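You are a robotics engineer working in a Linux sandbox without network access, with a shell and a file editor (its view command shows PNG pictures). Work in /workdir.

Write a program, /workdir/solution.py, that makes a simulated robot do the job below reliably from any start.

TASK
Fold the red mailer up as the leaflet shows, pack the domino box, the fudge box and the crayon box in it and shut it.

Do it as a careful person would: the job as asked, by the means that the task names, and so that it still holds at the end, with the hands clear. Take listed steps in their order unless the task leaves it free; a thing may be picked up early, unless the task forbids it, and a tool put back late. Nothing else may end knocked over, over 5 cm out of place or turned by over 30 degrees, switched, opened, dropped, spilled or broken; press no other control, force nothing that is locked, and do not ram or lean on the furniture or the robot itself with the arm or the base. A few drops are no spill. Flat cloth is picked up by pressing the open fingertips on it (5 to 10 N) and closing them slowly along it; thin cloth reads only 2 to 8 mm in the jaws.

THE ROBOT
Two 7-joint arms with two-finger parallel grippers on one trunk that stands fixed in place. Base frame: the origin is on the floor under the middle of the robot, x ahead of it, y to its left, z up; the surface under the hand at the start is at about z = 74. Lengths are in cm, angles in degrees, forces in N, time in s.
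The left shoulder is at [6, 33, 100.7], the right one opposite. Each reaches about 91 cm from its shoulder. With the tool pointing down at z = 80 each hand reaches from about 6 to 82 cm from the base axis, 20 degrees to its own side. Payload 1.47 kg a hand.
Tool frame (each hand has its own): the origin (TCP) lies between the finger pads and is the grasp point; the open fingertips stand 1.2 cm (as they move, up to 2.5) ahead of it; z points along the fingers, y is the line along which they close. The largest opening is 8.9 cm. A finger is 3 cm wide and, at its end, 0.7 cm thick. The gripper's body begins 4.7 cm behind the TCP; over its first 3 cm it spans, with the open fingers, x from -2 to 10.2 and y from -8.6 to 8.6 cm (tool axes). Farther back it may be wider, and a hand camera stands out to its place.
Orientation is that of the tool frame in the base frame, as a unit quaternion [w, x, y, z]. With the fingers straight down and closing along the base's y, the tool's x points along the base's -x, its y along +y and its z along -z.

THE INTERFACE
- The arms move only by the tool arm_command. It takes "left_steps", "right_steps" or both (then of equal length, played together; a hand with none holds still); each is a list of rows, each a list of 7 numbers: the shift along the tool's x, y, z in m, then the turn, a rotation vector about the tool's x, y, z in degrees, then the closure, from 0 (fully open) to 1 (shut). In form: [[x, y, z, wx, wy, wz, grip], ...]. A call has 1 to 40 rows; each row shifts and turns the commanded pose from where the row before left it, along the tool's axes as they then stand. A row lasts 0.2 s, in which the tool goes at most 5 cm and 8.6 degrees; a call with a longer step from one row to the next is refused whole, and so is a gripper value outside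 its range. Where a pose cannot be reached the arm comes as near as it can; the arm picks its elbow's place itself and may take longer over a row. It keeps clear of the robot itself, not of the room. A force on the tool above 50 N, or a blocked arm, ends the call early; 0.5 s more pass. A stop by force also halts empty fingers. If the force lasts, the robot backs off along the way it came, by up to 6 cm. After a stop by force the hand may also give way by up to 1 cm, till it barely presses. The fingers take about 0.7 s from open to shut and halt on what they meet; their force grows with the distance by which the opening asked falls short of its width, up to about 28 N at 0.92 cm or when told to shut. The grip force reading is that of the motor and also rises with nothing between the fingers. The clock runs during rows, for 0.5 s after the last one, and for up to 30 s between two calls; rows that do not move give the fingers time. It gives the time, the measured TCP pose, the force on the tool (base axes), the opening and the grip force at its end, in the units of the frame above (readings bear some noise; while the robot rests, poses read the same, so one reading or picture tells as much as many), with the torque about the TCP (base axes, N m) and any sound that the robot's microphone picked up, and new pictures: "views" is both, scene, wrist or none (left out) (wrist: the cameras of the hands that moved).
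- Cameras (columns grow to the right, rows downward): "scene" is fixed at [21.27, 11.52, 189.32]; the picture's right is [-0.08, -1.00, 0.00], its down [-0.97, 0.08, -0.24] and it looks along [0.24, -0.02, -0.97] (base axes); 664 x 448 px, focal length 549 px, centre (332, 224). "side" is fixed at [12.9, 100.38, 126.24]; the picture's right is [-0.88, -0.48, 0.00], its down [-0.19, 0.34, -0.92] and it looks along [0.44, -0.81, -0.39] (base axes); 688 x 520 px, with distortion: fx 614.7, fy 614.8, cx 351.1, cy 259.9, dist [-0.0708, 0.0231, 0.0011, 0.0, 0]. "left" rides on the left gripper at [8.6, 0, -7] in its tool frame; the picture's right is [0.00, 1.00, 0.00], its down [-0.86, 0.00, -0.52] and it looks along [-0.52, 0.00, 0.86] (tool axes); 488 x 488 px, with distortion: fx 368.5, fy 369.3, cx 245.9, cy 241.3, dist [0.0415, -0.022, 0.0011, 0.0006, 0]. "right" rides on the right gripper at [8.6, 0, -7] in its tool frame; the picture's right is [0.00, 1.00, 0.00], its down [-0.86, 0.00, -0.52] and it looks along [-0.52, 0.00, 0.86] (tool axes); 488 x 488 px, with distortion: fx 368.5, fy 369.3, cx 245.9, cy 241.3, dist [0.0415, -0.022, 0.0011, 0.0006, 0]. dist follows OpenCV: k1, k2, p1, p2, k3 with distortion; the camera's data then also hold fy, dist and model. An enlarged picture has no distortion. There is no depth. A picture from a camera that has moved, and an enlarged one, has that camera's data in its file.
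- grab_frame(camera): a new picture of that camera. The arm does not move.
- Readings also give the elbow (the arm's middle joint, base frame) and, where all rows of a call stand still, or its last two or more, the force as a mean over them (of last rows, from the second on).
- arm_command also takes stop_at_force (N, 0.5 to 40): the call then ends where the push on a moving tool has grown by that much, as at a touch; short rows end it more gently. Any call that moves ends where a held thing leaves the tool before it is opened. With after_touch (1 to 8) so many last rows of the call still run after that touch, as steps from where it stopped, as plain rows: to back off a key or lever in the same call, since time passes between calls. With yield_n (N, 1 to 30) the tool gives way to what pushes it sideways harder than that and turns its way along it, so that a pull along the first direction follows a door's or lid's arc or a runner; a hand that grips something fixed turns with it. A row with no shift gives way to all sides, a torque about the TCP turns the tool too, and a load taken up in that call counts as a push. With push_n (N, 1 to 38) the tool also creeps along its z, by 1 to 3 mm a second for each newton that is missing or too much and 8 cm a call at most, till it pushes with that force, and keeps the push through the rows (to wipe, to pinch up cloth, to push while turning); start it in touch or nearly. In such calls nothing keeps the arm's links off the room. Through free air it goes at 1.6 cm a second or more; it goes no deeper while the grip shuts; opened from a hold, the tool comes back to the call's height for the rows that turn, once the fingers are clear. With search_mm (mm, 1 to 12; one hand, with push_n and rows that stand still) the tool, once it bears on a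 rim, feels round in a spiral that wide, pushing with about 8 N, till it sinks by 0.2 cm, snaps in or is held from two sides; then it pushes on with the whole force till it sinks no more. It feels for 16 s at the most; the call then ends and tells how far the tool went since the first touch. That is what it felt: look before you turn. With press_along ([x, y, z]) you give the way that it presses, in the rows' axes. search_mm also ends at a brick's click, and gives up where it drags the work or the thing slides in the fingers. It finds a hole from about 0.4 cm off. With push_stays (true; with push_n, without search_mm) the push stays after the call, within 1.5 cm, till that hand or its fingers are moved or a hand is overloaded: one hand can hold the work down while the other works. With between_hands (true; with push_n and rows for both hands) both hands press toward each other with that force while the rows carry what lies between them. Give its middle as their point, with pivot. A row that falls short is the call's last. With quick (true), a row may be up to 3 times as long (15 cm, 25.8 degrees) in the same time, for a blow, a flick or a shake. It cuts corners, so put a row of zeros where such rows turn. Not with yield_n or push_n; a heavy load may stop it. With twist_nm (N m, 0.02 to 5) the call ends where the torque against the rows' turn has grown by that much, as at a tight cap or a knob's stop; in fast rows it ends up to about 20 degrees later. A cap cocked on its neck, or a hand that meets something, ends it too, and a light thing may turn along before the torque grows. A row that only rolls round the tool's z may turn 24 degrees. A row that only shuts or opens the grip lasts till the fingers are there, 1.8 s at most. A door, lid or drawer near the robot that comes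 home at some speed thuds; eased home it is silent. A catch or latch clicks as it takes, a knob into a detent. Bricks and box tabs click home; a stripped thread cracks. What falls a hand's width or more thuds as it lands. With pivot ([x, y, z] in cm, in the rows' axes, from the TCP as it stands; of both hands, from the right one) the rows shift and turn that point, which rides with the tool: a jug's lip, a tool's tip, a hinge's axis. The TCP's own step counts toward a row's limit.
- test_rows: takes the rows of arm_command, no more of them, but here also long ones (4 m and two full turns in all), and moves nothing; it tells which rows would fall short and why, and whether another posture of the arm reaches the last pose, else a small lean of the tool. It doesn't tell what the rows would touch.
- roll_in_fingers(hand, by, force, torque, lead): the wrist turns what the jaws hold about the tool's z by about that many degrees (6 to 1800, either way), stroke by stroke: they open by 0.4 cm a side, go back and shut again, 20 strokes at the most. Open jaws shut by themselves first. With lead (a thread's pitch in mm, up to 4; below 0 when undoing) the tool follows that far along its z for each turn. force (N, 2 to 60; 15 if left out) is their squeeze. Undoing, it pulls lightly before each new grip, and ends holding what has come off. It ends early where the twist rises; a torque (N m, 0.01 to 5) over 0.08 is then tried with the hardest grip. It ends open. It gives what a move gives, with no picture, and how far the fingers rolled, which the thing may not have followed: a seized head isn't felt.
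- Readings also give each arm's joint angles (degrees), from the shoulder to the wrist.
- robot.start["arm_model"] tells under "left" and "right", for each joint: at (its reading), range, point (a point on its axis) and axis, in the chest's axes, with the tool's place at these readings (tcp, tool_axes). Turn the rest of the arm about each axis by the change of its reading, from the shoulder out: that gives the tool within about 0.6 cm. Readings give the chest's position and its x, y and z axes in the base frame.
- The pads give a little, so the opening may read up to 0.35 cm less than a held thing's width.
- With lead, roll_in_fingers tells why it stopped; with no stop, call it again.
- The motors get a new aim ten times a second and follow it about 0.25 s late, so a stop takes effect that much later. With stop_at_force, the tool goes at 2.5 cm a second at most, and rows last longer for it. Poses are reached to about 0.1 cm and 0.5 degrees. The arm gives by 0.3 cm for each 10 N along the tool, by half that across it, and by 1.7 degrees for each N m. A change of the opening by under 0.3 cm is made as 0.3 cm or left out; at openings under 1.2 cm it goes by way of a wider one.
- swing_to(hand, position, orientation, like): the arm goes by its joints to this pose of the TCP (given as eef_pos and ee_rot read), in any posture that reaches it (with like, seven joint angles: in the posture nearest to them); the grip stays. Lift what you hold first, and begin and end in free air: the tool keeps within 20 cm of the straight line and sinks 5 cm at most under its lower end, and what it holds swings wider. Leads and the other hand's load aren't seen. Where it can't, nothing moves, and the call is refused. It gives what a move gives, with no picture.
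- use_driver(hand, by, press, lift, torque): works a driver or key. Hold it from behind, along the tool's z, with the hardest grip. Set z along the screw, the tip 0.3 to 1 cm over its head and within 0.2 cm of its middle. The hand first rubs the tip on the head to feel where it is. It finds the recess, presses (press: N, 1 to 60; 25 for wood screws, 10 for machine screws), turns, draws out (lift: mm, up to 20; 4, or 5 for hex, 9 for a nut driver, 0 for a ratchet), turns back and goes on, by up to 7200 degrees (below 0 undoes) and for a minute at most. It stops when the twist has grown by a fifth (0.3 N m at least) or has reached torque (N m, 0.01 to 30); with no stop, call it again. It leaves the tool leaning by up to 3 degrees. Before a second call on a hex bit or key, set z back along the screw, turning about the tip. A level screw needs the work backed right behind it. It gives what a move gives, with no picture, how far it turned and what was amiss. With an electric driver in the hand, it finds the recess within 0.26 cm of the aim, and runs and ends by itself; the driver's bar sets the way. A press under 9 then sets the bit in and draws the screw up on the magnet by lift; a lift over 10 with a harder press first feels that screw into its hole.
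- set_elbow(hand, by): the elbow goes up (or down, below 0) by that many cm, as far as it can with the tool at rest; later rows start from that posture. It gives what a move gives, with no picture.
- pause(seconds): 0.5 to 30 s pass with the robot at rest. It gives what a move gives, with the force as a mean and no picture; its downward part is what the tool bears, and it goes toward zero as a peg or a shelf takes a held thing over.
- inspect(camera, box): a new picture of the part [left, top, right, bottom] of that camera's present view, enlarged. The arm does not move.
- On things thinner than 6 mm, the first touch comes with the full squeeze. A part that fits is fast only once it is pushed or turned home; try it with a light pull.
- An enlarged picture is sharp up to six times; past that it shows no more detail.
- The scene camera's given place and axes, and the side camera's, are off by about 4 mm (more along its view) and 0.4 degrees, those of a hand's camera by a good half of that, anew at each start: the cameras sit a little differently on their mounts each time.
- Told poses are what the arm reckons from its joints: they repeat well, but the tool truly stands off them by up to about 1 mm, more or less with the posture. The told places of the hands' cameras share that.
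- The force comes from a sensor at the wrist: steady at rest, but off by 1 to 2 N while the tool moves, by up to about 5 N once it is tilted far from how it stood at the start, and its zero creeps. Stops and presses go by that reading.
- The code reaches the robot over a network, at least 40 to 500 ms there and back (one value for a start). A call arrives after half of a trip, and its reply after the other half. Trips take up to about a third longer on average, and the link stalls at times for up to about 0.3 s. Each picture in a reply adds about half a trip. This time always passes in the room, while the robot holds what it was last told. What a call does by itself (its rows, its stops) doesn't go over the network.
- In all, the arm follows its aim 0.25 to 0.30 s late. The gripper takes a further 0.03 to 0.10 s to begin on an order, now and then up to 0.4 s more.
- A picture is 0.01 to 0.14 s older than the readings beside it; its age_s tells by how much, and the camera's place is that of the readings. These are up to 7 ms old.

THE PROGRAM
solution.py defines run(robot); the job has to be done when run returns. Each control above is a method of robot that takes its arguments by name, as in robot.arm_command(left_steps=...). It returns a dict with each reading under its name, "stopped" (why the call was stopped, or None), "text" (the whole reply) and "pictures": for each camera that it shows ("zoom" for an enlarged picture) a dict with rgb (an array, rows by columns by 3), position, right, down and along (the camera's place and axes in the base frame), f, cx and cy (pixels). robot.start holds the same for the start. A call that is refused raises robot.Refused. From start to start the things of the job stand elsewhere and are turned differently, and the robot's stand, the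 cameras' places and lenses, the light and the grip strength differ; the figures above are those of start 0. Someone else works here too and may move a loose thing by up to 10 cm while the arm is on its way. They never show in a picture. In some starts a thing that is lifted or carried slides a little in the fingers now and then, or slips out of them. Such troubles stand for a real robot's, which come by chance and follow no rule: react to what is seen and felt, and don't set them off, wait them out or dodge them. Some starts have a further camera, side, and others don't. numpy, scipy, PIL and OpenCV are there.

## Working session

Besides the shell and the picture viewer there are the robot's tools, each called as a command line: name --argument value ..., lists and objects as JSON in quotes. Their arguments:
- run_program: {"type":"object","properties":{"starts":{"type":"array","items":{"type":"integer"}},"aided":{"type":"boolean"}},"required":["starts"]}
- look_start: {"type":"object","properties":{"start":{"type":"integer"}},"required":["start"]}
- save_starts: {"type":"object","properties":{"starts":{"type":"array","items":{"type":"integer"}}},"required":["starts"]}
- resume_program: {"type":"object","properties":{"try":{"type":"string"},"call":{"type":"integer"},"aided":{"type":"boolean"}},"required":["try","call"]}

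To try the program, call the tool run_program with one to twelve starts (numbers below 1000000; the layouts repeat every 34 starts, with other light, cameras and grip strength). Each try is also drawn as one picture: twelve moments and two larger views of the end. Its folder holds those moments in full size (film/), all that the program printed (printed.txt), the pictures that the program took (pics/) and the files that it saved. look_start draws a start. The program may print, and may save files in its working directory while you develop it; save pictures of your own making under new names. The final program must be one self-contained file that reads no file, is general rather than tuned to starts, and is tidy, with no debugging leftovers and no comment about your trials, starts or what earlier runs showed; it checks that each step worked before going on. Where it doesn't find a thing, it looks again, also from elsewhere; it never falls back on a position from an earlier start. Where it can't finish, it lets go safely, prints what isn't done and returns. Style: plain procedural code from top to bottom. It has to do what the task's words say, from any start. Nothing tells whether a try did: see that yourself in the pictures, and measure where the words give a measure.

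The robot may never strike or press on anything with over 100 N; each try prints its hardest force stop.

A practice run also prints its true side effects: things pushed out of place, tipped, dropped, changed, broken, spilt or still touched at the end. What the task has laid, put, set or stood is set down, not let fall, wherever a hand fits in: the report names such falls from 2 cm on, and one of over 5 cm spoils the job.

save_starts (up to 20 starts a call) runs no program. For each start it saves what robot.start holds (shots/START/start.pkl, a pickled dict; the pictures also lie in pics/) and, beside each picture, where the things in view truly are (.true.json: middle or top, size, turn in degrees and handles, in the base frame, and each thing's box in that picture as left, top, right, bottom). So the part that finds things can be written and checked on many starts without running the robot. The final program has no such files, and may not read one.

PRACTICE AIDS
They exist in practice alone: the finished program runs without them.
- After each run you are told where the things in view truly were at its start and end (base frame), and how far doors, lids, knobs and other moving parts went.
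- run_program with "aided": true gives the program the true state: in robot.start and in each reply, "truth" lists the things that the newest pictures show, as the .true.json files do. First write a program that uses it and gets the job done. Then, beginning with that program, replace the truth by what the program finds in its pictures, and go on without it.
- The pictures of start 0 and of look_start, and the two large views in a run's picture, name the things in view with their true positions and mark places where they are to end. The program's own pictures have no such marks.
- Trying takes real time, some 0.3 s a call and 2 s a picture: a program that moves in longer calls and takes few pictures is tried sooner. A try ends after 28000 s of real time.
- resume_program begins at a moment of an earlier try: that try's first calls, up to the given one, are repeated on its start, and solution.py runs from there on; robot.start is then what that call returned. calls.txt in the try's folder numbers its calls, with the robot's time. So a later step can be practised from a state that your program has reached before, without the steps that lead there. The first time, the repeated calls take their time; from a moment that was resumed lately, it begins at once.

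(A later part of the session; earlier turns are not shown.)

run_program --starts '[0]' --aided true

```text
start 0: the program ran to its end; ended at 147 s after 44 calls; force stops 0; side effects: none; picture: runs/063_start0/film.png
truly, at the start (base frame, cm): red mailer middle [47.1, 9.5, 74.1], turned 149.0 degrees; domino box middle [39.5, -31.2, 74.8], turned 0.0 degrees; red mailer inside top [46.9, 9.2, 74.3], turned 149.0 degrees; fudge box middle [61.9, 34.7, 74.8], turned 137.0 degrees; crayon box middle [60.4, -17.2, 74.8], turned -141.0 degrees; red mailer right front ear middle [42.9, 22.3, 74.1], turned to -0.0 degrees (shut 90.0, open 0.0); red mailer left lid wing middle [46.5, -10.4, 74.1], turned to 0.0 degrees (shut 90.0, open 0.0); red mailer right outer wall middle [36.9, 15.8, 74.1], turned to -0.0 degrees (shut 90.0, open 0.0); red mailer right wall top middle [33.5, 17.9, 74.1], turned to 0.0 degrees (shut 90.0, open 0.0); red mailer front wall middle [51.7, 17.0, 74.1], turned to 0.0 degrees (shut 90.0, open 0.0); red mailer right inner wall middle [30.1, 19.9, 74.1], turned to 0.0 degrees (shut 90.0, open 0.0); red mailer left back ear middle [51.3, -3.2, 74.1], turned to 0.0 degrees (shut 90.0, open 0.0); red mailer right back ear middle [33.8, 7.5, 74.1], turned to 0.0 degrees (shut 90.0, open 0.0); red mailer back wall middle [42.5, 2.0, 74.1], turned to -0.0 degrees (shut 90.0, open 0.0); red mailer tuck flap middle [33.7, -12.4, 74.1], turned to -0.0 degrees (shut 90.0, open 0.0); red mailer lid middle [38.0, -5.4, 74.1], turned to -0.0 degrees (shut 90.0, open 0.0)
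truly, at the end (base frame, cm): red mailer middle [47.1, 9.5, 74.1], turned 149.0 degrees; domino box middle [39.5, -31.2, 74.8], turned 0.0 degrees; red mailer inside top [46.9, 9.2, 74.3], turned 149.0 degrees; fudge box middle [61.9, 34.7, 74.8], turned 137.0 degrees; crayon box middle [60.4, -17.2, 74.8], turned -141.0 degrees; red mailer lid middle [38.0, -5.4, 74.1], turned to -0.0 degrees (shut 90.0, open 0.0); red mailer back wall middle [42.5, 2.0, 74.1], turned to -0.0 degrees (shut 90.0, open 0.0); red mailer front wall middle [51.7, 17.0, 74.1], turned to 0.0 degrees (shut 90.0, open 0.0); red mailer left lid wing middle [46.5, -10.4, 74.1], turned to 0.0 degrees (shut 90.0, open 0.0); red mailer left back ear middle [51.3, -3.2, 74.1], turned to 0.0 degrees (shut 90.0, open 0.0); red mailer right outer wall middle [36.9, 15.8, 74.1], turned to -0.0 degrees (shut 90.0, open 0.0); red mailer right front ear middle [42.9, 22.3, 74.1], turned to -0.0 degrees (shut 90.0, open 0.0); red mailer tuck flap middle [33.7, -12.4, 74.1], turned to -0.0 degrees (shut 90.0, open 0.0); red mailer right lid wing middle [29.6, -0.1, 74.1], turned to 0.0 degrees (shut 90.0, open 0.0); red mailer right back ear middle [33.8, 7.5, 74.1], turned to 0.0 degrees (shut 90.0, open 0.0); red mailer right wall top middle [33.5, 17.9, 74.1], turned to 0.0 degrees (shut 90.0, open 0.0)
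truly, parts that move: red mailer right front ear turns from 90 (shut) to 0 (open) degrees: -0 at the start, -0 to -0 on the way, -0 at the end; red mailer left lid wing turns from 90 (shut) to 0 (open) degrees: 0 at the start, 0 to 0 on the way, 0 at the end; red mailer right outer wall turns from 90 (shut) to 0 (open) degrees: -0 at the start, -0 to -0 on the way, -0 at the end; red mailer right wall top turns from 90 (shut) to 0 (open) degrees: 0 at the start, 0 to 0 on the way, 0 at the end; red mailer front wall turns from 90 (shut) to 0 (open) degrees: 0 at the start, 0 to 0 on the way, 0 at the end; red mailer right inner wall turns from 90 (shut) to 0 (open) degrees: 0 at the start, 0 to 0 on the way, 0 at the end; red mailer left back ear turns from 90 (shut) to 0 (open) degrees: 0 at the start, 0 to 0 on the way, 0 at the end; red mailer right back ear turns from 90 (shut) to 0 (open) degrees: 0 at the start, 0 to 0 on the way, 0 at the end
32.5 0 [ 84. -46.  -2. 179. -50.  54.  26.] [ 78. -10.   3. 159. -60.  43.  42.] [  6. -33. 130.]
32.5 1 it found no way there; nothing moved [-33.   1.  63. 143.   6.  34.  25.]
39 0 [ 50. -39.  10. 178. -53.  32.  13.] [ 41.  -8.  26. 157. -67.  33.  36.] [  5. -31. 130.]
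39 1 it found no way there; nothing moved [-17.  14.  43. 131.  -8.  37.  32.]
54 0 [  1. -11.  27. 156. -85.  12.  20.] [  8.   8.  36. 141. -85.  29.  30.] [ 14. -29. 129.]
54 1 [-32. -27.  70. 165. -12.  -4. -36.] [-55. -32. 104. 150. -10.  -0. -23.] [  1. -17. 125.]
```

```bash
cd /workdir && ls && wc -l src/*.py
```

```text
__pycache__
bak
dev
pics
runs
shots
solution.py
src
start0
tmp
  155 src/1_model.py
  201 src/2_motion.py
  336 src/3_vision.py
  119 src/4_boxes.py
  115 src/5_blank.py
  280 src/6_fold.py
  176 src/7_run.py
 1382 total
```

```bash
cd /workdir && cat src/1_model.py src/2_motion.py
```

```text
"""Fold the red mailer, pack the domino, fudge and crayon boxes in it and shut it.

Lengths are in cm, angles in degrees. A "place" is (x, y, yaw) of a frame on the table. The
mailer's frame lies under the middle of its floor, x to its right side, y toward its lid.
A hand's "pose" is (x, y, z, lean, pitch, roll, gap) of the point between its fingertips in the
frame job.place, mirrored for the left hand, so that x always counts toward the hand's own side.
Lean tips the gripper's body toward +x and pitch toward +y. The hand's camera is on the +y side
at roll 0, on the -x side at 90 and on the -y side at 180.
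"""
import itertools
import re
from contextlib import suppress
from functools import partial
from types import SimpleNamespace

import cv2
import numpy as np
from scipy.optimize import least_squares
from scipy.spatial.transform import Rotation

LEFT, RIGHT = -1, 1
SIDE = {LEFT: "left", RIGHT: "right"}
POSE_FIELDS = ("x", "y", "z", "lean", "pitch", "roll", "gap")
TABLE_Z = 74.0
FULL_GAP = 8.88
FACING = -90.0  # yaw of the mailer with its front wall toward the robot
ROBOT_STAND_X = 18.0
BEST_WORK_PLACE = (47.0, 0.0)
OVERHANG = 3.0  # of the front wall beyond the table's edge, to get a finger under it
MOST_OVERHANG = 5.5  # a flap that is wholly off the table droops and catches on the edge
UPRIGHT_ELBOW = [-21, -14, -9, 123, -2, 70, -110]

# The table is mapped from above, MAP_SCALE pixels to the cm, rows along x, columns along y.
MAP_CORNER = np.array([5.0, -85.0])
MAP_SHAPE = (240, 350)
MAP_SCALE = 2
OUTLINE_MARGIN = 4  # pixels; it keeps an outline from being matched to an inner crease

BOXES = {"domino box": (11.5, 5.2, "green"),
         "fudge box": (10.5, 4.4, "blue"),
         "crayon box": (9.5, 5.0, "yellow")}
BOX_HEIGHT = 1.6

# The mailer, measured to the middle of the card.
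CARD = 0.3
LOOSE, HELD = 35, 5  # how far a crease may stand off the angle that is expected
HALF_WIDTH, HALF_DEPTH = 8.32, 5.15
FRONT_HEIGHT, LID_HINGE_Z, LID_LENGTH, SIDE_LENGTH = 7.28, 7.47, 9.95, 15.3
EAR = [(8, 5.45), (12.25, 5.45), (12.68, 5.87), (12.68, 10.65), (10.2, 12.1), (8.15, 12.2)]
WING = [(7.2, 12.67), (8.2, 12.8), (9.24, 13.1), (10.2, 13.6), (11.3, 14.4), (12.54, 15.65),
        (13.55, 16.95), (13.55, 19.5), (7.2, 21.77)]
TUCK = [(6.72, 22.42), (6.7, 26.9), (6.55, 27.7), (6.12, 28.38), (5.4, 28.9), (4.4, 29.1)]

job = SimpleNamespace()


# ---------------------------------------------------------------- geometry

def cos(angle):
    return np.cos(np.radians(angle))


def sin(angle):
    return np.sin(np.radians(angle))


def bearing(vector):
    return np.degrees(np.arctan2(vector[1], vector[0]))


def wrapped(angle, near=0.0):
    """The same angle, within half a turn of `near`."""
    return near + (angle - near + 180) % 360 - 180


def yaw_matrix(yaw):
    return np.array([[cos(yaw), -sin(yaw), 0], [sin(yaw), cos(yaw), 0], [0, 0, 1]])


def to_base(points, place):
    """Points of a frame on the table, with or without z, in the robot's base frame."""
    n = np.shape(points)[-1]
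    return points @ yaw_matrix(place[2])[:n, :n].T + [place[0], place[1], TABLE_Z][:n]


def from_base(points, place):
    n = np.shape(points)[-1]
    return np.subtract(points, [place[0], place[1], TABLE_Z][:n]) @ yaw_matrix(place[2])[:n, :n]


def rectangle(x0, x1, y0, y1):
    return np.array([(x0, y0), (x1, y0), (x1, y1), (x0, y1)], float)


def along_edges(polygon, step=2.0):
    corners = np.array(polygon, float)
    return np.vstack([np.linspace(a, b, int(np.linalg.norm(b - a) / step) + 1, endpoint=False)
                      for a, b in zip(corners, np.roll(corners, -1, axis=0))])


def prism(polygon, z0, z1):
    return np.array([(x, y, z) for z in (z0, z1) for x, y in polygon])


def mailer_panels():
    """name: (panel it hangs on, a point of the crease, the crease's axis, outline when flat)"""
    def symmetric(half):
        return half + [(-x, y) for x, y in reversed(half)]

    panels = {"floor": (None, (0, 0), (1, 0), symmetric([(8.32, -5.15), (8.32, 5.15)])),
              "front": ("floor", (0, -5.15), (-1, 0), symmetric([(8, -5.15), (8, -12.43)])),
              "back": ("floor", (0, 5.15), (1, 0), symmetric([(8, 5.15), (8, 12.47)])),
              "lid": ("back", (0, 12.47), (1, 0), symmetric([(7.2, 12.47), (7.2, 22.42)])),
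              "tuck": ("lid", (0, 22.42), (1, 0), symmetric(TUCK))}
    for sign, side in SIDE.items():
        flaps = [("front ear", "front", [(x, -y) for x, y in EAR]),
                 ("back ear", "back", EAR),
                 ("wing", "lid", WING),
                 ("outer", "floor", rectangle(8.32, 15.62, -5.3, 5.3)),
                 ("top", f"{side} outer", rectangle(15.62, 16.31, -4.9, 4.9)),
                 ("inner", f"{side} top",
                  [(16.31, -4.87), (23.33, -4.55), (23.33, 4.55), (16.31, 4.87)])]
        for name, parent, outline in flaps:
            panels[f"{side} {name}"] = (parent, (sign * outline[0][0], 0), (0, -sign),
                                        [(sign * x, y) for x, y in outline])
    return panels


PANELS = mailer_panels()
BLANK = [np.array(panel[3]) for panel in PANELS.values()]


def mailer_solids(place, folds):
    """The corners of every panel in the base frame, with the creases at the given angles."""
    frames = {None: (np.eye(3), np.array([0, 0, CARD / 2]))}
    solids = []
    for name, (parent, point, axis, outline) in PANELS.items():
        turn, shift = frames[parent]
        fold = cv2.Rodrigues(np.append(axis, 0) * np.radians(folds.get(name, 0)))[0]
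        point = np.append(point, 0)
        turn, shift = frames[name] = turn @ fold, shift + turn @ (point - fold @ point)
        solids.append(to_base(prism(outline, -CARD / 2, CARD / 2) @ turn.T + shift, place))
    return solids


def box_outline(name, margin=0.0):
    half_length, half_width = BOXES[name][0] / 2 + margin, BOXES[name][1] / 2 + margin
    return rectangle(-half_length, half_length, -half_width, half_width)


def require(condition, trouble):
    if not condition:
        raise RuntimeError(trouble)


# ---------------------------------------------------------------- moving the hands

def pose(x, y, z, lean=0, pitch=0, roll=90, gap=0):
    return np.array([x, y, z, lean, pitch, roll, gap], float)


def changed(old, **fields):
    return np.array([fields.get(name, value) for name, value in zip(POSE_FIELDS, old)], float)


def shifted(old, **fields):
    return old + [fields.get(name, 0) for name in POSE_FIELDS]


def mirrored(hand, own):
    return own * [hand, 1, 1, hand, 1, hand, 1]


def tool_axes(at):
    tilt = Rotation.from_euler("XYZ", [-at[4], at[3], at[5]], degrees=True).as_matrix()
    return tilt[:, [1, 0, 2]] * [1, 1, -1]


def tool_angles(axes, roll_near):
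    """Lean, pitch and roll of a tool with these axes."""
    x, y, z = Rotation.from_matrix(axes[:, [1, 0, 2]] * [1, 1, -1]).as_euler("XYZ", degrees=True)
    return y, -x, wrapped(z, roll_near)


def tip_length(gap):
    """How far the fingertips stand ahead of the TCP: they swing on an arc as they close."""
    return 5.5 * sin(98.55 - 48.7 * gap / FULL_GAP) - 2.99


def with_jaws(at, gap):
    """The pose that results when only the jaws move."""
    tips = at[:3] + tool_axes(at)[:, 2] * (tip_length(gap) - tip_length(at[6]))
    return pose(*tips, *at[3:6], gap)


def drawn_back(at, distance):
    """The pose with the fingers drawn back along their length."""
    return pose(*(at[:3] - distance * tool_axes(at)[:, 2]), *at[3:])


def tcp_of(hand, at, place):
    at = mirrored(hand, at)
    axes = yaw_matrix(place[2]) @ tool_axes(at)
    return to_base(at[:3], place) - axes[:, 2] * tip_length(at[6]), axes


def pose_of(hand, position, axes, gap):
    tips = from_base(position + axes[:, 2] * tip_length(gap), job.place)
    angles = tool_angles(yaw_matrix(-job.place[2]) @ axes, job.roll[hand] - job.place[2])
    return mirrored(hand, pose(*tips, *angles, gap))


def reading(hand, name):
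    return job.reply[f"{SIDE[hand]}_{name}"]


def measured_tcp(hand):
    return (np.array(reading(hand, "eef_pos"), float),
            Rotation.from_quat(np.roll(reading(hand, "ee_rot"), -1)).as_matrix())


def measured(hand):
    return pose_of(hand, *measured_tcp(hand), reading(hand, "finger_gap"))


def aimed(hand):
    return pose_of(hand, *job.aim[hand], job.gap[hand])


def shoulder(hand):
    return np.array([6.0, -33.0 * hand, 100.7])


def spare_reach(hand, at, place):
    """How much farther the arm could stretch with the hand at this pose."""
    position, axes = tcp_of(hand, at, place)
    arm = position - shoulder(hand)
    along = arm @ axes[:, 2]
    across = np.linalg.norm(arm - along * axes[:, 2])
    return 64.3 - np.hypot(along - 25.5, across - 7.6)


def row_to(hand, at, place):
    """The row of arm_command that takes the hand's aim to this pose."""
    (old_position, old_axes), (position, axes) = job.aim[hand], tcp_of(hand, at, place)
    job.aim[hand], job.gap[hand], job.roll[hand] = (position, axes), at[6], hand * at[5] + place[2]
    turn = Rotation.from_matrix(old_axes.T @ axes).as_rotvec(degrees=True)
    closure = np.clip(1 - at[6] / FULL_GAP, 0, 1)
    return np.r_[(position - old_position) @ old_axes / 100, turn, closure].tolist()


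def move_hands(hands, stations, step=3.0, touch=None):
    """Go through stations of (place, a pose for each hand) in rows of at most `step` cm.

    With `touch` (N) the move ends where it meets that force, and then returns True.
    """
    path = [np.concatenate([job.place] + [aimed(hand) for hand in hands])]
    for station in stations:
        goal = np.concatenate(station)
        frame, poses = (goal - path[-1])[:3], (goal - path[-1])[3:].reshape(-1, 7)
        way = (np.linalg.norm(poses[:, :3], axis=1).max() + np.linalg.norm(frame[:2])
               + 0.3 * abs(frame[2]))
        turn = np.abs(poses[:, 3:6]).sum(axis=1).max() + abs(frame[2])
        path.extend(np.linspace(path[-1], goal, int(max(way / step, turn / 8)) + 2)[1:])
    path = path[1:]
    options = {"stop_at_force": touch} if touch else {}
    restarts = 0
    while path:
        rows = {f"{SIDE[hand]}_steps": [row_to(hand, point[3 + 7 * i:10 + 7 * i], point[:3])
                                        for point in path[:40]] for i, hand in enumerate(hands)}
        job.reply = job.robot.arm_command(**rows, **options)
        text = job.reply["text"]
        job.clicks += len(re.findall(r"heard:.*click", text))
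        cut = re.search(r"(?:stopped in|out of reach.*?) rows? (\d+)", text)
        done = int(cut.group(1)) if cut else min(40, len(path))
        last = path[done - 1]
        job.place = last[:3]
        if cut or job.reply["stopped"]:
            for i, hand in enumerate(hands):
                job.aim[hand], job.roll[hand] = measured_tcp(hand), hand * last[8 + 7 * i] + last[2]
            if touch and "as much as was asked" in text:
                return True
            restarts += 1
            require("left the tool" in text and restarts < 4,
                    job.reply["stopped"] or "a pose is out of the arm's reach")
            done -= 1
        path = path[done:]
    return False


def move(hand, *poses, step=3.0, touch=None):
    return move_hands([hand], [(job.place, at) for at in poses], step, touch)


def nudge(hand, step=1.0, **fields):
    move(hand, shifted(aimed(hand), **fields), step=step)


def swing(hand, at, place, like):
    position, axes = tcp_of(hand, changed(at, gap=job.gap[hand]), place)
    job.reply = job.robot.swing_to(
        hand=SIDE[hand], position=position.tolist(), like=list(like),
        orientation=np.roll(Rotation.from_matrix(axes).as_quat(), 1).tolist())
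    job.aim[hand], job.roll[hand] = (position, axes), hand * at[5] + place[2]


def settle(hand):
    """Rows are relative, so in free air take out whatever error they have gathered."""
    error = np.abs(measured(hand) - aimed(hand))
    if error[:3].max() > 0.15 or error[3:6].max() > 0.6:
        swing(hand, aimed(hand), job.place, reading(hand, "joint angles"))


def travel(hand, *poses):
    """Move through free air."""
    move(hand, *poses)
    settle(hand)


def park(*hands):
    """Take free hands up and back beside the robot, out of the scene camera's way."""
    for hand in hands:
        for height in (18, 22, 26):
            if aimed(hand)[2] < height:
                move(hand, changed(aimed(hand), z=height))
            with suppress(job.robot.Refused):
                swing(hand, pose(58, 0, 26), (24, 0, FACING), UPRIGHT_ELBOW)
                break
        else:
            raise RuntimeError(f"the {SIDE[hand]} arm finds no way back")


def set_jaws(hand, gap):
    """Move the jaws alone and return the opening that they reach."""
    move(hand, with_jaws(aimed(hand), gap))
    return reading(hand, "finger_gap")


def pinch(hand, part, bear_down=0.3):
    """Shut the jaws on a part of the mailer; bearing down steadies it on the table."""
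    require(set_jaws(hand, 0) > 0.12, f"the fingers missed the {part}")
    nudge(hand, z=-bear_down)


def hold_down(hand, at, depth):
    """Press the card to the table with the closed fingertips."""
    z = CARD + np.abs(tool_axes(at)[2, :2]) @ (1.45, 0.55)
    travel(hand, changed(at, z=z + 3))
    move(hand, changed(at, z=z - depth), step=0.4)


def let_go(hand, gap=3.0):
    set_jaws(hand, gap)
    travel(hand, drawn_back(aimed(hand), 9))
```

```bash
cd /workdir && cat src/3_vision.py
```

```text
# ---------------------------------------------------------------- seeing

def project(picture, points):
    """Pixel positions of base frame points."""
    rays = points - np.array(picture["position"])
    depth = np.maximum(rays @ picture["along"], 1e-3)
    x, y = rays @ picture["right"] / depth, rays @ picture["down"] / depth
    if picture.get("dist") is not None:
        k1, k2, p1, p2, k3 = picture["dist"]
        x, y = np.clip(x, -1, 1), np.clip(y, -1, 1)
        r2 = x * x + y * y
        radial = 1 + r2 * (k1 + r2 * (k2 + r2 * k3))
        x, y = (x * radial + 2 * p1 * x * y + p2 * (r2 + 2 * x * x),
                y * radial + 2 * p2 * x * y + p1 * (r2 + 2 * y * y))
    return np.stack([picture["cx"] + picture["f"] * x - 0.5,
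                     picture["cy"] + picture.get("fy", picture["f"]) * y - 0.5], axis=-1)


def pixel_size_at(picture, place):
    return (np.append(place[:2], TABLE_Z) - picture["position"]) @ picture["along"] / picture["f"]


def corrected(picture):
    """The scene camera's picture with its mounting error taken out."""
    seen, true = job.calibration
    axes = {name: yaw_matrix(true[2] - seen[2]) @ picture[name]
            for name in ("right", "down", "along")}
    return dict(picture, position=to_base(from_base(picture["position"], seen), true), **axes)


def scene_picture(around=None, radius=30):
    """The scene camera's whole view, or the part around a place, enlarged."""
    if around is None:
        job.scene = job.robot.grab_frame(camera="scene")["pictures"]["scene"]
        return corrected(job.scene)
    ring = [(radius * cos(angle), 6 + radius * sin(angle)) for angle in range(0, 360, 30)]
    pixels = project(job.scene, to_base(prism(ring, 0, 10), around))
    size = job.scene["rgb"].shape[1::-1]
    box = np.clip([pixels.min(axis=0), pixels.max(axis=0)], 0, size).astype(int).ravel().tolist()
    return corrected(job.robot.inspect(camera="scene", box=box)["pictures"]["zoom"])


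def hand_picture(hand):
    return job.robot.grab_frame(camera=SIDE[hand])["pictures"][SIDE[hand]]


def colour_masks(picture):
    """Sort the pixels by their colour relative to the table's wood, which cancels the light."""
    rgb = cv2.GaussianBlur(picture["rgb"].astype(np.float32), (0, 0), 0.9) + 4
    warm, gold = np.log(rgb[..., 0] / rgb[..., 1]), np.log(rgb[..., 1] / rgb[..., 2])
    wood = (warm > 0.05) & (warm < 0.42) & (gold > 0.14) & (gold < 0.6) & (rgb[..., 1] > 60)
    require(wood.sum() > 500, "the table is not in view")
    warm, gold = warm - np.median(warm[wood]), gold - np.median(gold[wood])
    wood_near = cv2.blur(np.float32(wood), (121, 121))
    light = rgb[..., 1] * (wood_near + 0.01) / (cv2.blur(rgb[..., 1] * wood, (121, 121))
                                                + 0.01 * np.median(rgb[..., 1][wood]))
    glare = (light > 1.22) & (rgb[..., 1] > 205)
    table = ((warm > -0.12) & (warm < 0.18) & (gold > -0.14) & (gold < 0.28)
             & (warm + gold > -0.21) & (light > 0.35) & ~glare)
    red = (warm > 0.27) & (gold < 0.15)
    contrast = cv2.morphologyEx(np.log(rgb + 16), cv2.MORPH_GRADIENT, np.ones((3, 3), np.uint8))
    return {"table": table, "red": red, "glare": glare, "edges": contrast.max(axis=2) > 0.14,
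            "green": (warm < -0.33) & (gold > -0.36),
            "blue": (gold < -0.55) & (warm < -0.3),
            "yellow": (gold > 0.28) & (warm < 0.2),
            "other": ~table & ~red & (light > 0.55)}


def map_cells(points):
    """Row and column indices of the table map for base frame points."""
    cells = np.rint((points - MAP_CORNER) * MAP_SCALE).astype(int)
    return tuple(np.clip(cells[..., i], 0, MAP_SHAPE[i] - 1) for i in range(2))


def map_points():
    return np.moveaxis(np.indices(MAP_SHAPE), 0, -1) / MAP_SCALE + MAP_CORNER


def from_above(picture, masks, height=0.0):
    """The picture's masks as maps of the table."""
    points = np.dstack([map_points(), np.full(MAP_SHAPE, TABLE_Z + height)])
    pixels = project(picture, points).clip(-9, 9999).astype(np.float32)
    return {name: cv2.remap(mask.astype(np.float32), pixels, None, cv2.INTER_LINEAR)
            for name, mask in masks.items()}


def drawn(polygons, place, shape=MAP_SHAPE, corner=MAP_CORNER):
    """A map that is 1 where the polygons lie when their frame is at this place."""
    image = np.zeros(shape, np.float32)
    for polygon in polygons:
        cells = (to_base(polygon, place) - corner)[:, ::-1] * MAP_SCALE
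        cv2.fillPoly(image, [np.rint(cells * 16).astype(np.int32)], 1, shift=4)
    return image


def stencil(polygons, yaw, radius):
    return drawn(polygons, (0, 0, yaw), (2 * radius * MAP_SCALE + 1,) * 2, -radius)


def mean_under(image, kernel):
    return cv2.filter2D(image, -1, kernel / kernel.sum(), borderType=cv2.BORDER_CONSTANT)


def distance_from(mask):
    return cv2.distanceTransform(np.uint8(mask < 0.5), cv2.DIST_L2, 5) / MAP_SCALE


def best_place(scores, yaws):
    index, row, column = np.unravel_index(np.argmax(scores), np.shape(scores))
    return scores[index][row, column], np.append(map_points()[row, column], yaws[index])


def outline_pixels(thing, table):
    """Points OUTLINE_MARGIN outside the mask's outline, where that is bare table."""
    smooth = cv2.GaussianBlur(thing.astype(np.float32), (0, 0), 1.5)
    contours = cv2.findContours(np.uint8(smooth > 0.5), cv2.RETR_LIST, cv2.CHAIN_APPROX_NONE)[0]
    points = np.vstack([c[::3, 0] for c in contours if len(c) > 40] + [np.zeros((0, 2), int)])
    outward = -np.stack(np.gradient(smooth)[::-1], axis=-1)[points[:, 1], points[:, 0]]
    outward /= np.linalg.norm(outward, axis=1, keepdims=True) + 1e-9
    keep = np.ones(len(points), bool)
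    for distance, mask in ((-3, thing), (4, table), (7, table)):
        probe = np.rint(points + distance * outward).astype(int)
        probe = probe.clip(0, np.subtract(thing.shape[::-1], 1))
        keep &= mask[probe[:, 1], probe[:, 0]]
    return (points + (OUTLINE_MARGIN + 0.5) * outward)[keep]


def outside_by(picture, pixels, solids):
    """How far each pixel lies outside the joint silhouette of some convex solids, in pixels."""
    distances = []
    for solid in solids:
        corners = project(picture, solid)
        hull = corners[cv2.convexHull(corners.astype(np.float32), returnPoints=False)[:, 0]]
        edges = np.roll(hull, -1, axis=0) - hull
        normals = edges[:, ::-1] * [1, -1] / (np.linalg.norm(edges, axis=1, keepdims=True) + 1e-9)
        normals = np.vstack([normals, np.eye(2), -np.eye(2)]).T
        distances.append((pixels @ normals - (hull @ normals).max(axis=0)).max(axis=1))
    return np.min(distances, axis=0)


def fit_outline(picture, pixels, solids_at, guess, leeway):
    """Adjust a model's values until its silhouette runs along the outline pixels.

    Returns the values, the length of outline that agrees with them and its share of the whole.
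    """
    values = guess = np.array(guess, float)
    if len(pixels) < 10:
        return values, 0.0, 0.0
    pixel_size = pixel_size_at(picture, guess)

    def misfit(trial):
        off = outside_by(picture, pixels, solids_at(trial)) - OUTLINE_MARGIN
        return np.append(off * pixel_size, 0.3 * (trial - guess) / leeway)

    for tolerance in (0.8, 0.25, 0.1):
        values = least_squares(misfit, values, loss="cauchy", f_scale=tolerance, x_scale=leeway,
                               bounds=(guess - leeway, guess + leeway), ftol=1e-3, max_nfev=15).x
    agrees = np.abs(misfit(values)[:len(pixels)]) < 0.35
    return values, agrees.sum() * 3 * pixel_size, agrees.mean()


def card_mask(masks, pixel_size):
    """The mailer's red faces together with its cut edges, which are brown and full of contrast."""
    red = cv2.morphologyEx(np.uint8(masks["red"]), cv2.MORPH_OPEN, np.ones((3, 3), np.uint8))
    beside = cv2.distanceTransform(1 - red, cv2.DIST_L2, 5) * pixel_size < 0.7
    card = cv2.morphologyEx(red | (beside & masks["edges"]), cv2.MORPH_CLOSE,
                            cv2.getStructuringElement(cv2.MORPH_ELLIPSE, (5, 5)))
    return (red > 0) | (cv2.distanceTransform(card, cv2.DIST_L2, 5) > 2.3)


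def fit_mailer(picture, guess, *creases):
    """The mailer's place and its folds, with the springy ones measured; None if it isn't there."""
    creases = {**job.springy, **dict.fromkeys(creases, LOOSE)}

    def folds_of(values):
        return {**job.folds, **dict(zip(creases, values[3:]))}

    def solids_at(values):
        return mailer_solids(values[:3], folds_of(values))

    masks = colour_masks(picture)
    pixels = outline_pixels(card_mask(masks, pixel_size_at(picture, guess)), masks["table"])
    start = np.array([*guess, *(job.folds[name] for name in creases)])
    leeway = np.array([5, 5, 20, *creases.values()])
    best = fit_outline(picture, pixels, solids_at, start, leeway)
    for change in itertools.product(np.diag(leeway)[3:], (-0.3, 0.3)):
        if best[2] < 0.93:
            trial = fit_outline(picture, pixels, solids_at, start + np.multiply(*change), leeway)
            best = max(best, trial, key=lambda fit: fit[1])
    fitted, length, share = best
    if length < 15 or share < 0.6:
        return None
    return SimpleNamespace(place=fitted[:3], folds=folds_of(fitted), share=share)


def track_mailer(*creases):
    """Bring job.place and job.folds up to date; tell whether the mailer looks as it should."""
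    seen = fit_mailer(scene_picture(job.place, 25), job.place, *creases)
    if seen:
        job.place, job.folds = seen.place, seen.folds
    return bool(seen)


def is_still_at(place):
    seen = fit_mailer(scene_picture(place), place)
    return seen and np.all(np.abs(seen.place - place) < (0.4, 0.4, 1.5))


def find_mailer(picture):
    """Look for the mailer where it was folded, then search the whole table for its shape."""
    fits = [fit_mailer(scene_picture(job.mailer, 25), job.mailer)] if job.folds else []
    maps = from_above(picture, colour_masks(picture), FRONT_HEIGHT if job.folds else 0)
    plan = [cv2.convexHull(solid[:, :2].astype(np.float32))[:, 0]
            for solid in mailer_solids((0, 0, 0), job.folds)]
    yaws = FACING + (np.arange(-42, 43, 6) if job.folds else np.arange(-180, 180, 6))
    scores = np.array([mean_under(maps["red"] - maps["table"], stencil(plan, yaw, 30))
                       for yaw in yaws])
    while len(fits) < 5 and not any(seen and seen.share > 0.85 for seen in fits):
        guess = best_place(scores, yaws)[1]
        fits.append(fit_mailer(scene_picture(guess), guess))
        scores[np.abs(wrapped(yaws - guess[2])) < 20] -= 1
    best = max(filter(None, fits), key=lambda seen: seen.share, default=None)
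    return best and best.place


def find_boxes(picture, names):
    """The places of those of the named boxes that lie on the table in this picture."""
    masks = colour_masks(picture)
    maps = from_above(picture, masks, BOX_HEIGHT / 2)
    yaws = np.arange(0, 180, 10)
    scores = {}
    for name in names:
        colour = maps[BOXES[name][2]]
        rivals = sum(maps[box[2]] for box in BOXES.values()) - colour
        pale = np.maximum(colour, np.maximum(0.75 * maps["glare"], 0.6 * maps["other"]) - rivals)
        ground = (maps["table"] + maps["red"] + rivals).clip(0, 1)
        scores[name] = []
        for yaw in yaws:
            inner, edge, outer = (stencil([box_outline(name, margin)], yaw, 9)
                                  for margin in (-0.4, 0.4, 1.6))
            alone = mean_under(ground, outer - edge) * (mean_under(maps["table"], outer - edge) > 0.25)
            outlined = (mean_under(maps["edges"], edge - inner)
                        * (1 - mean_under(maps["red"] + rivals, inner)))
            washed_out = np.maximum(mean_under(pale, inner), 0.75 * outlined) * alone ** 2
            scores[name].append(np.maximum(mean_under(colour, inner), washed_out) * alone)
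    found = {}
    vacant = 1 - drawn([rectangle(-9.5, 9.5, -6.5, 15)], job.mailer) * bool(job.folds)
    while scores:
        best = {name: best_place(np.array(score) * vacant, yaws) for name, score in scores.items()}
        name = max(best, key=lambda candidate: best[candidate][0])
        score, guess = best[name]
        del scores[name]
        if score > 0.42:
            vacant *= 1 - drawn([box_outline(name, 1.5)], guess)
            found[name] = guess
    pixels = outline_pixels(~masks["table"] & ~masks["red"], masks["table"])
    return {name: fit_box(picture, pixels, name, guess) for name, guess in found.items()}


def fit_box(picture, pixels, name, guess):
    def solids_at(place):
        return [to_base(prism(box_outline(name), 0, BOX_HEIGHT), place)]

    surround = to_base(prism(box_outline(name, 1), 0, BOX_HEIGHT), guess)
    near = pixels[outside_by(picture, pixels, [surround]) < OUTLINE_MARGIN]
    place, length, _ = fit_outline(picture, near, solids_at, guess, np.array([3, 3, 27]))
    return place if length > 12 else guess


def find_table_edge(table):
    """The x of the table's near edge, from the columns of the map where it can be seen."""
    solid = cv2.morphologyEx(table, cv2.MORPH_OPEN, np.ones((8, 4), np.uint8)) > 0.5
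    solid &= np.abs(map_points()[..., 1]) < 45
    starts = np.sort(solid.argmax(axis=0)[solid.any(axis=0)]) / MAP_SCALE + MAP_CORNER[0]
    alike = np.abs(starts[:, None] - starts) < 1.1
    straight = np.flatnonzero(alike.sum(axis=1) > 15 * MAP_SCALE)
    require(len(straight), "the table's edge is not in view")
    return starts[straight][starts[straight] < starts[straight[0]] + 2.1].mean() - 0.5 / MAP_SCALE


def search_with_hands(names):
    """Look for boxes with the hands' cameras, from high above the table."""
    found = {}
    for hand, side, ahead in itertools.product(SIDE, (45, 20), (35, 52)):
        if len(found) < len(names):
            swing(hand, pose(side, 0, 36, pitch=-15, roll=180 if side < 30 else 140),
                  (ahead, 0, FACING), UPRIGHT_ELBOW)
            found = {**find_boxes(hand_picture(hand), names), **found}
            park(hand)
    return found


def survey(names):
    """Park the hands and look over the table for the mailer, the named boxes and free room."""
    park(LEFT, RIGHT)
    for _ in range(3):
        picture = scene_picture()
        mailer = find_mailer(picture)
        if mailer is not None:
            break
    require(mailer is not None, "the mailer can't be found")
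    job.mailer = mailer
    boxes = find_boxes(picture, names)
    table = from_above(picture, colour_masks(picture))["table"]
    edge = find_table_edge(table)
    flat = drawn(BLANK, mailer) * (not job.folds) + sum(drawn([box_outline(name)], place)
                                                        for name, place in boxes.items())
    unknown = np.uint8((table < 0.5) & (distance_from(flat) > 1.2))
    unknown = cv2.morphologyEx(unknown, cv2.MORPH_OPEN, np.ones((7, 7), np.uint8))
    return SimpleNamespace(
        boxes=boxes, edge=edge, room=distance_from(unknown),
        clearance=distance_from(unknown * (map_points()[..., 0] > edge + 30)))


def calibrate_scene_camera():
    """Compare the scene camera's view of the flat blank with that of a hand's camera.

    The hand looks from two opposite sides, so that its own camera's error cancels.
    """
    job.calibration = job.place, job.place
    survey([])
    middle = to_base(np.array([0, 3]), job.mailer)
    hand = LEFT if middle[1] > 0 else RIGHT
    job.place = np.array([min(middle[0], 50), middle[1], FACING])
    places = []
    for ahead, roll in ((4, 0), (-4, 180)):
        travel(hand, pose(0, ahead, 24, roll=roll))
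        seen = fit_mailer(hand_picture(hand), job.mailer)
        places += [seen.place] if seen else []
    park(hand)
    if len(places) < 2 or np.ptp(places, axis=0).max() > 1.5 or not is_still_at(job.mailer):
        return False
    job.calibration = job.mailer, np.mean(places, axis=0)
    return True
```

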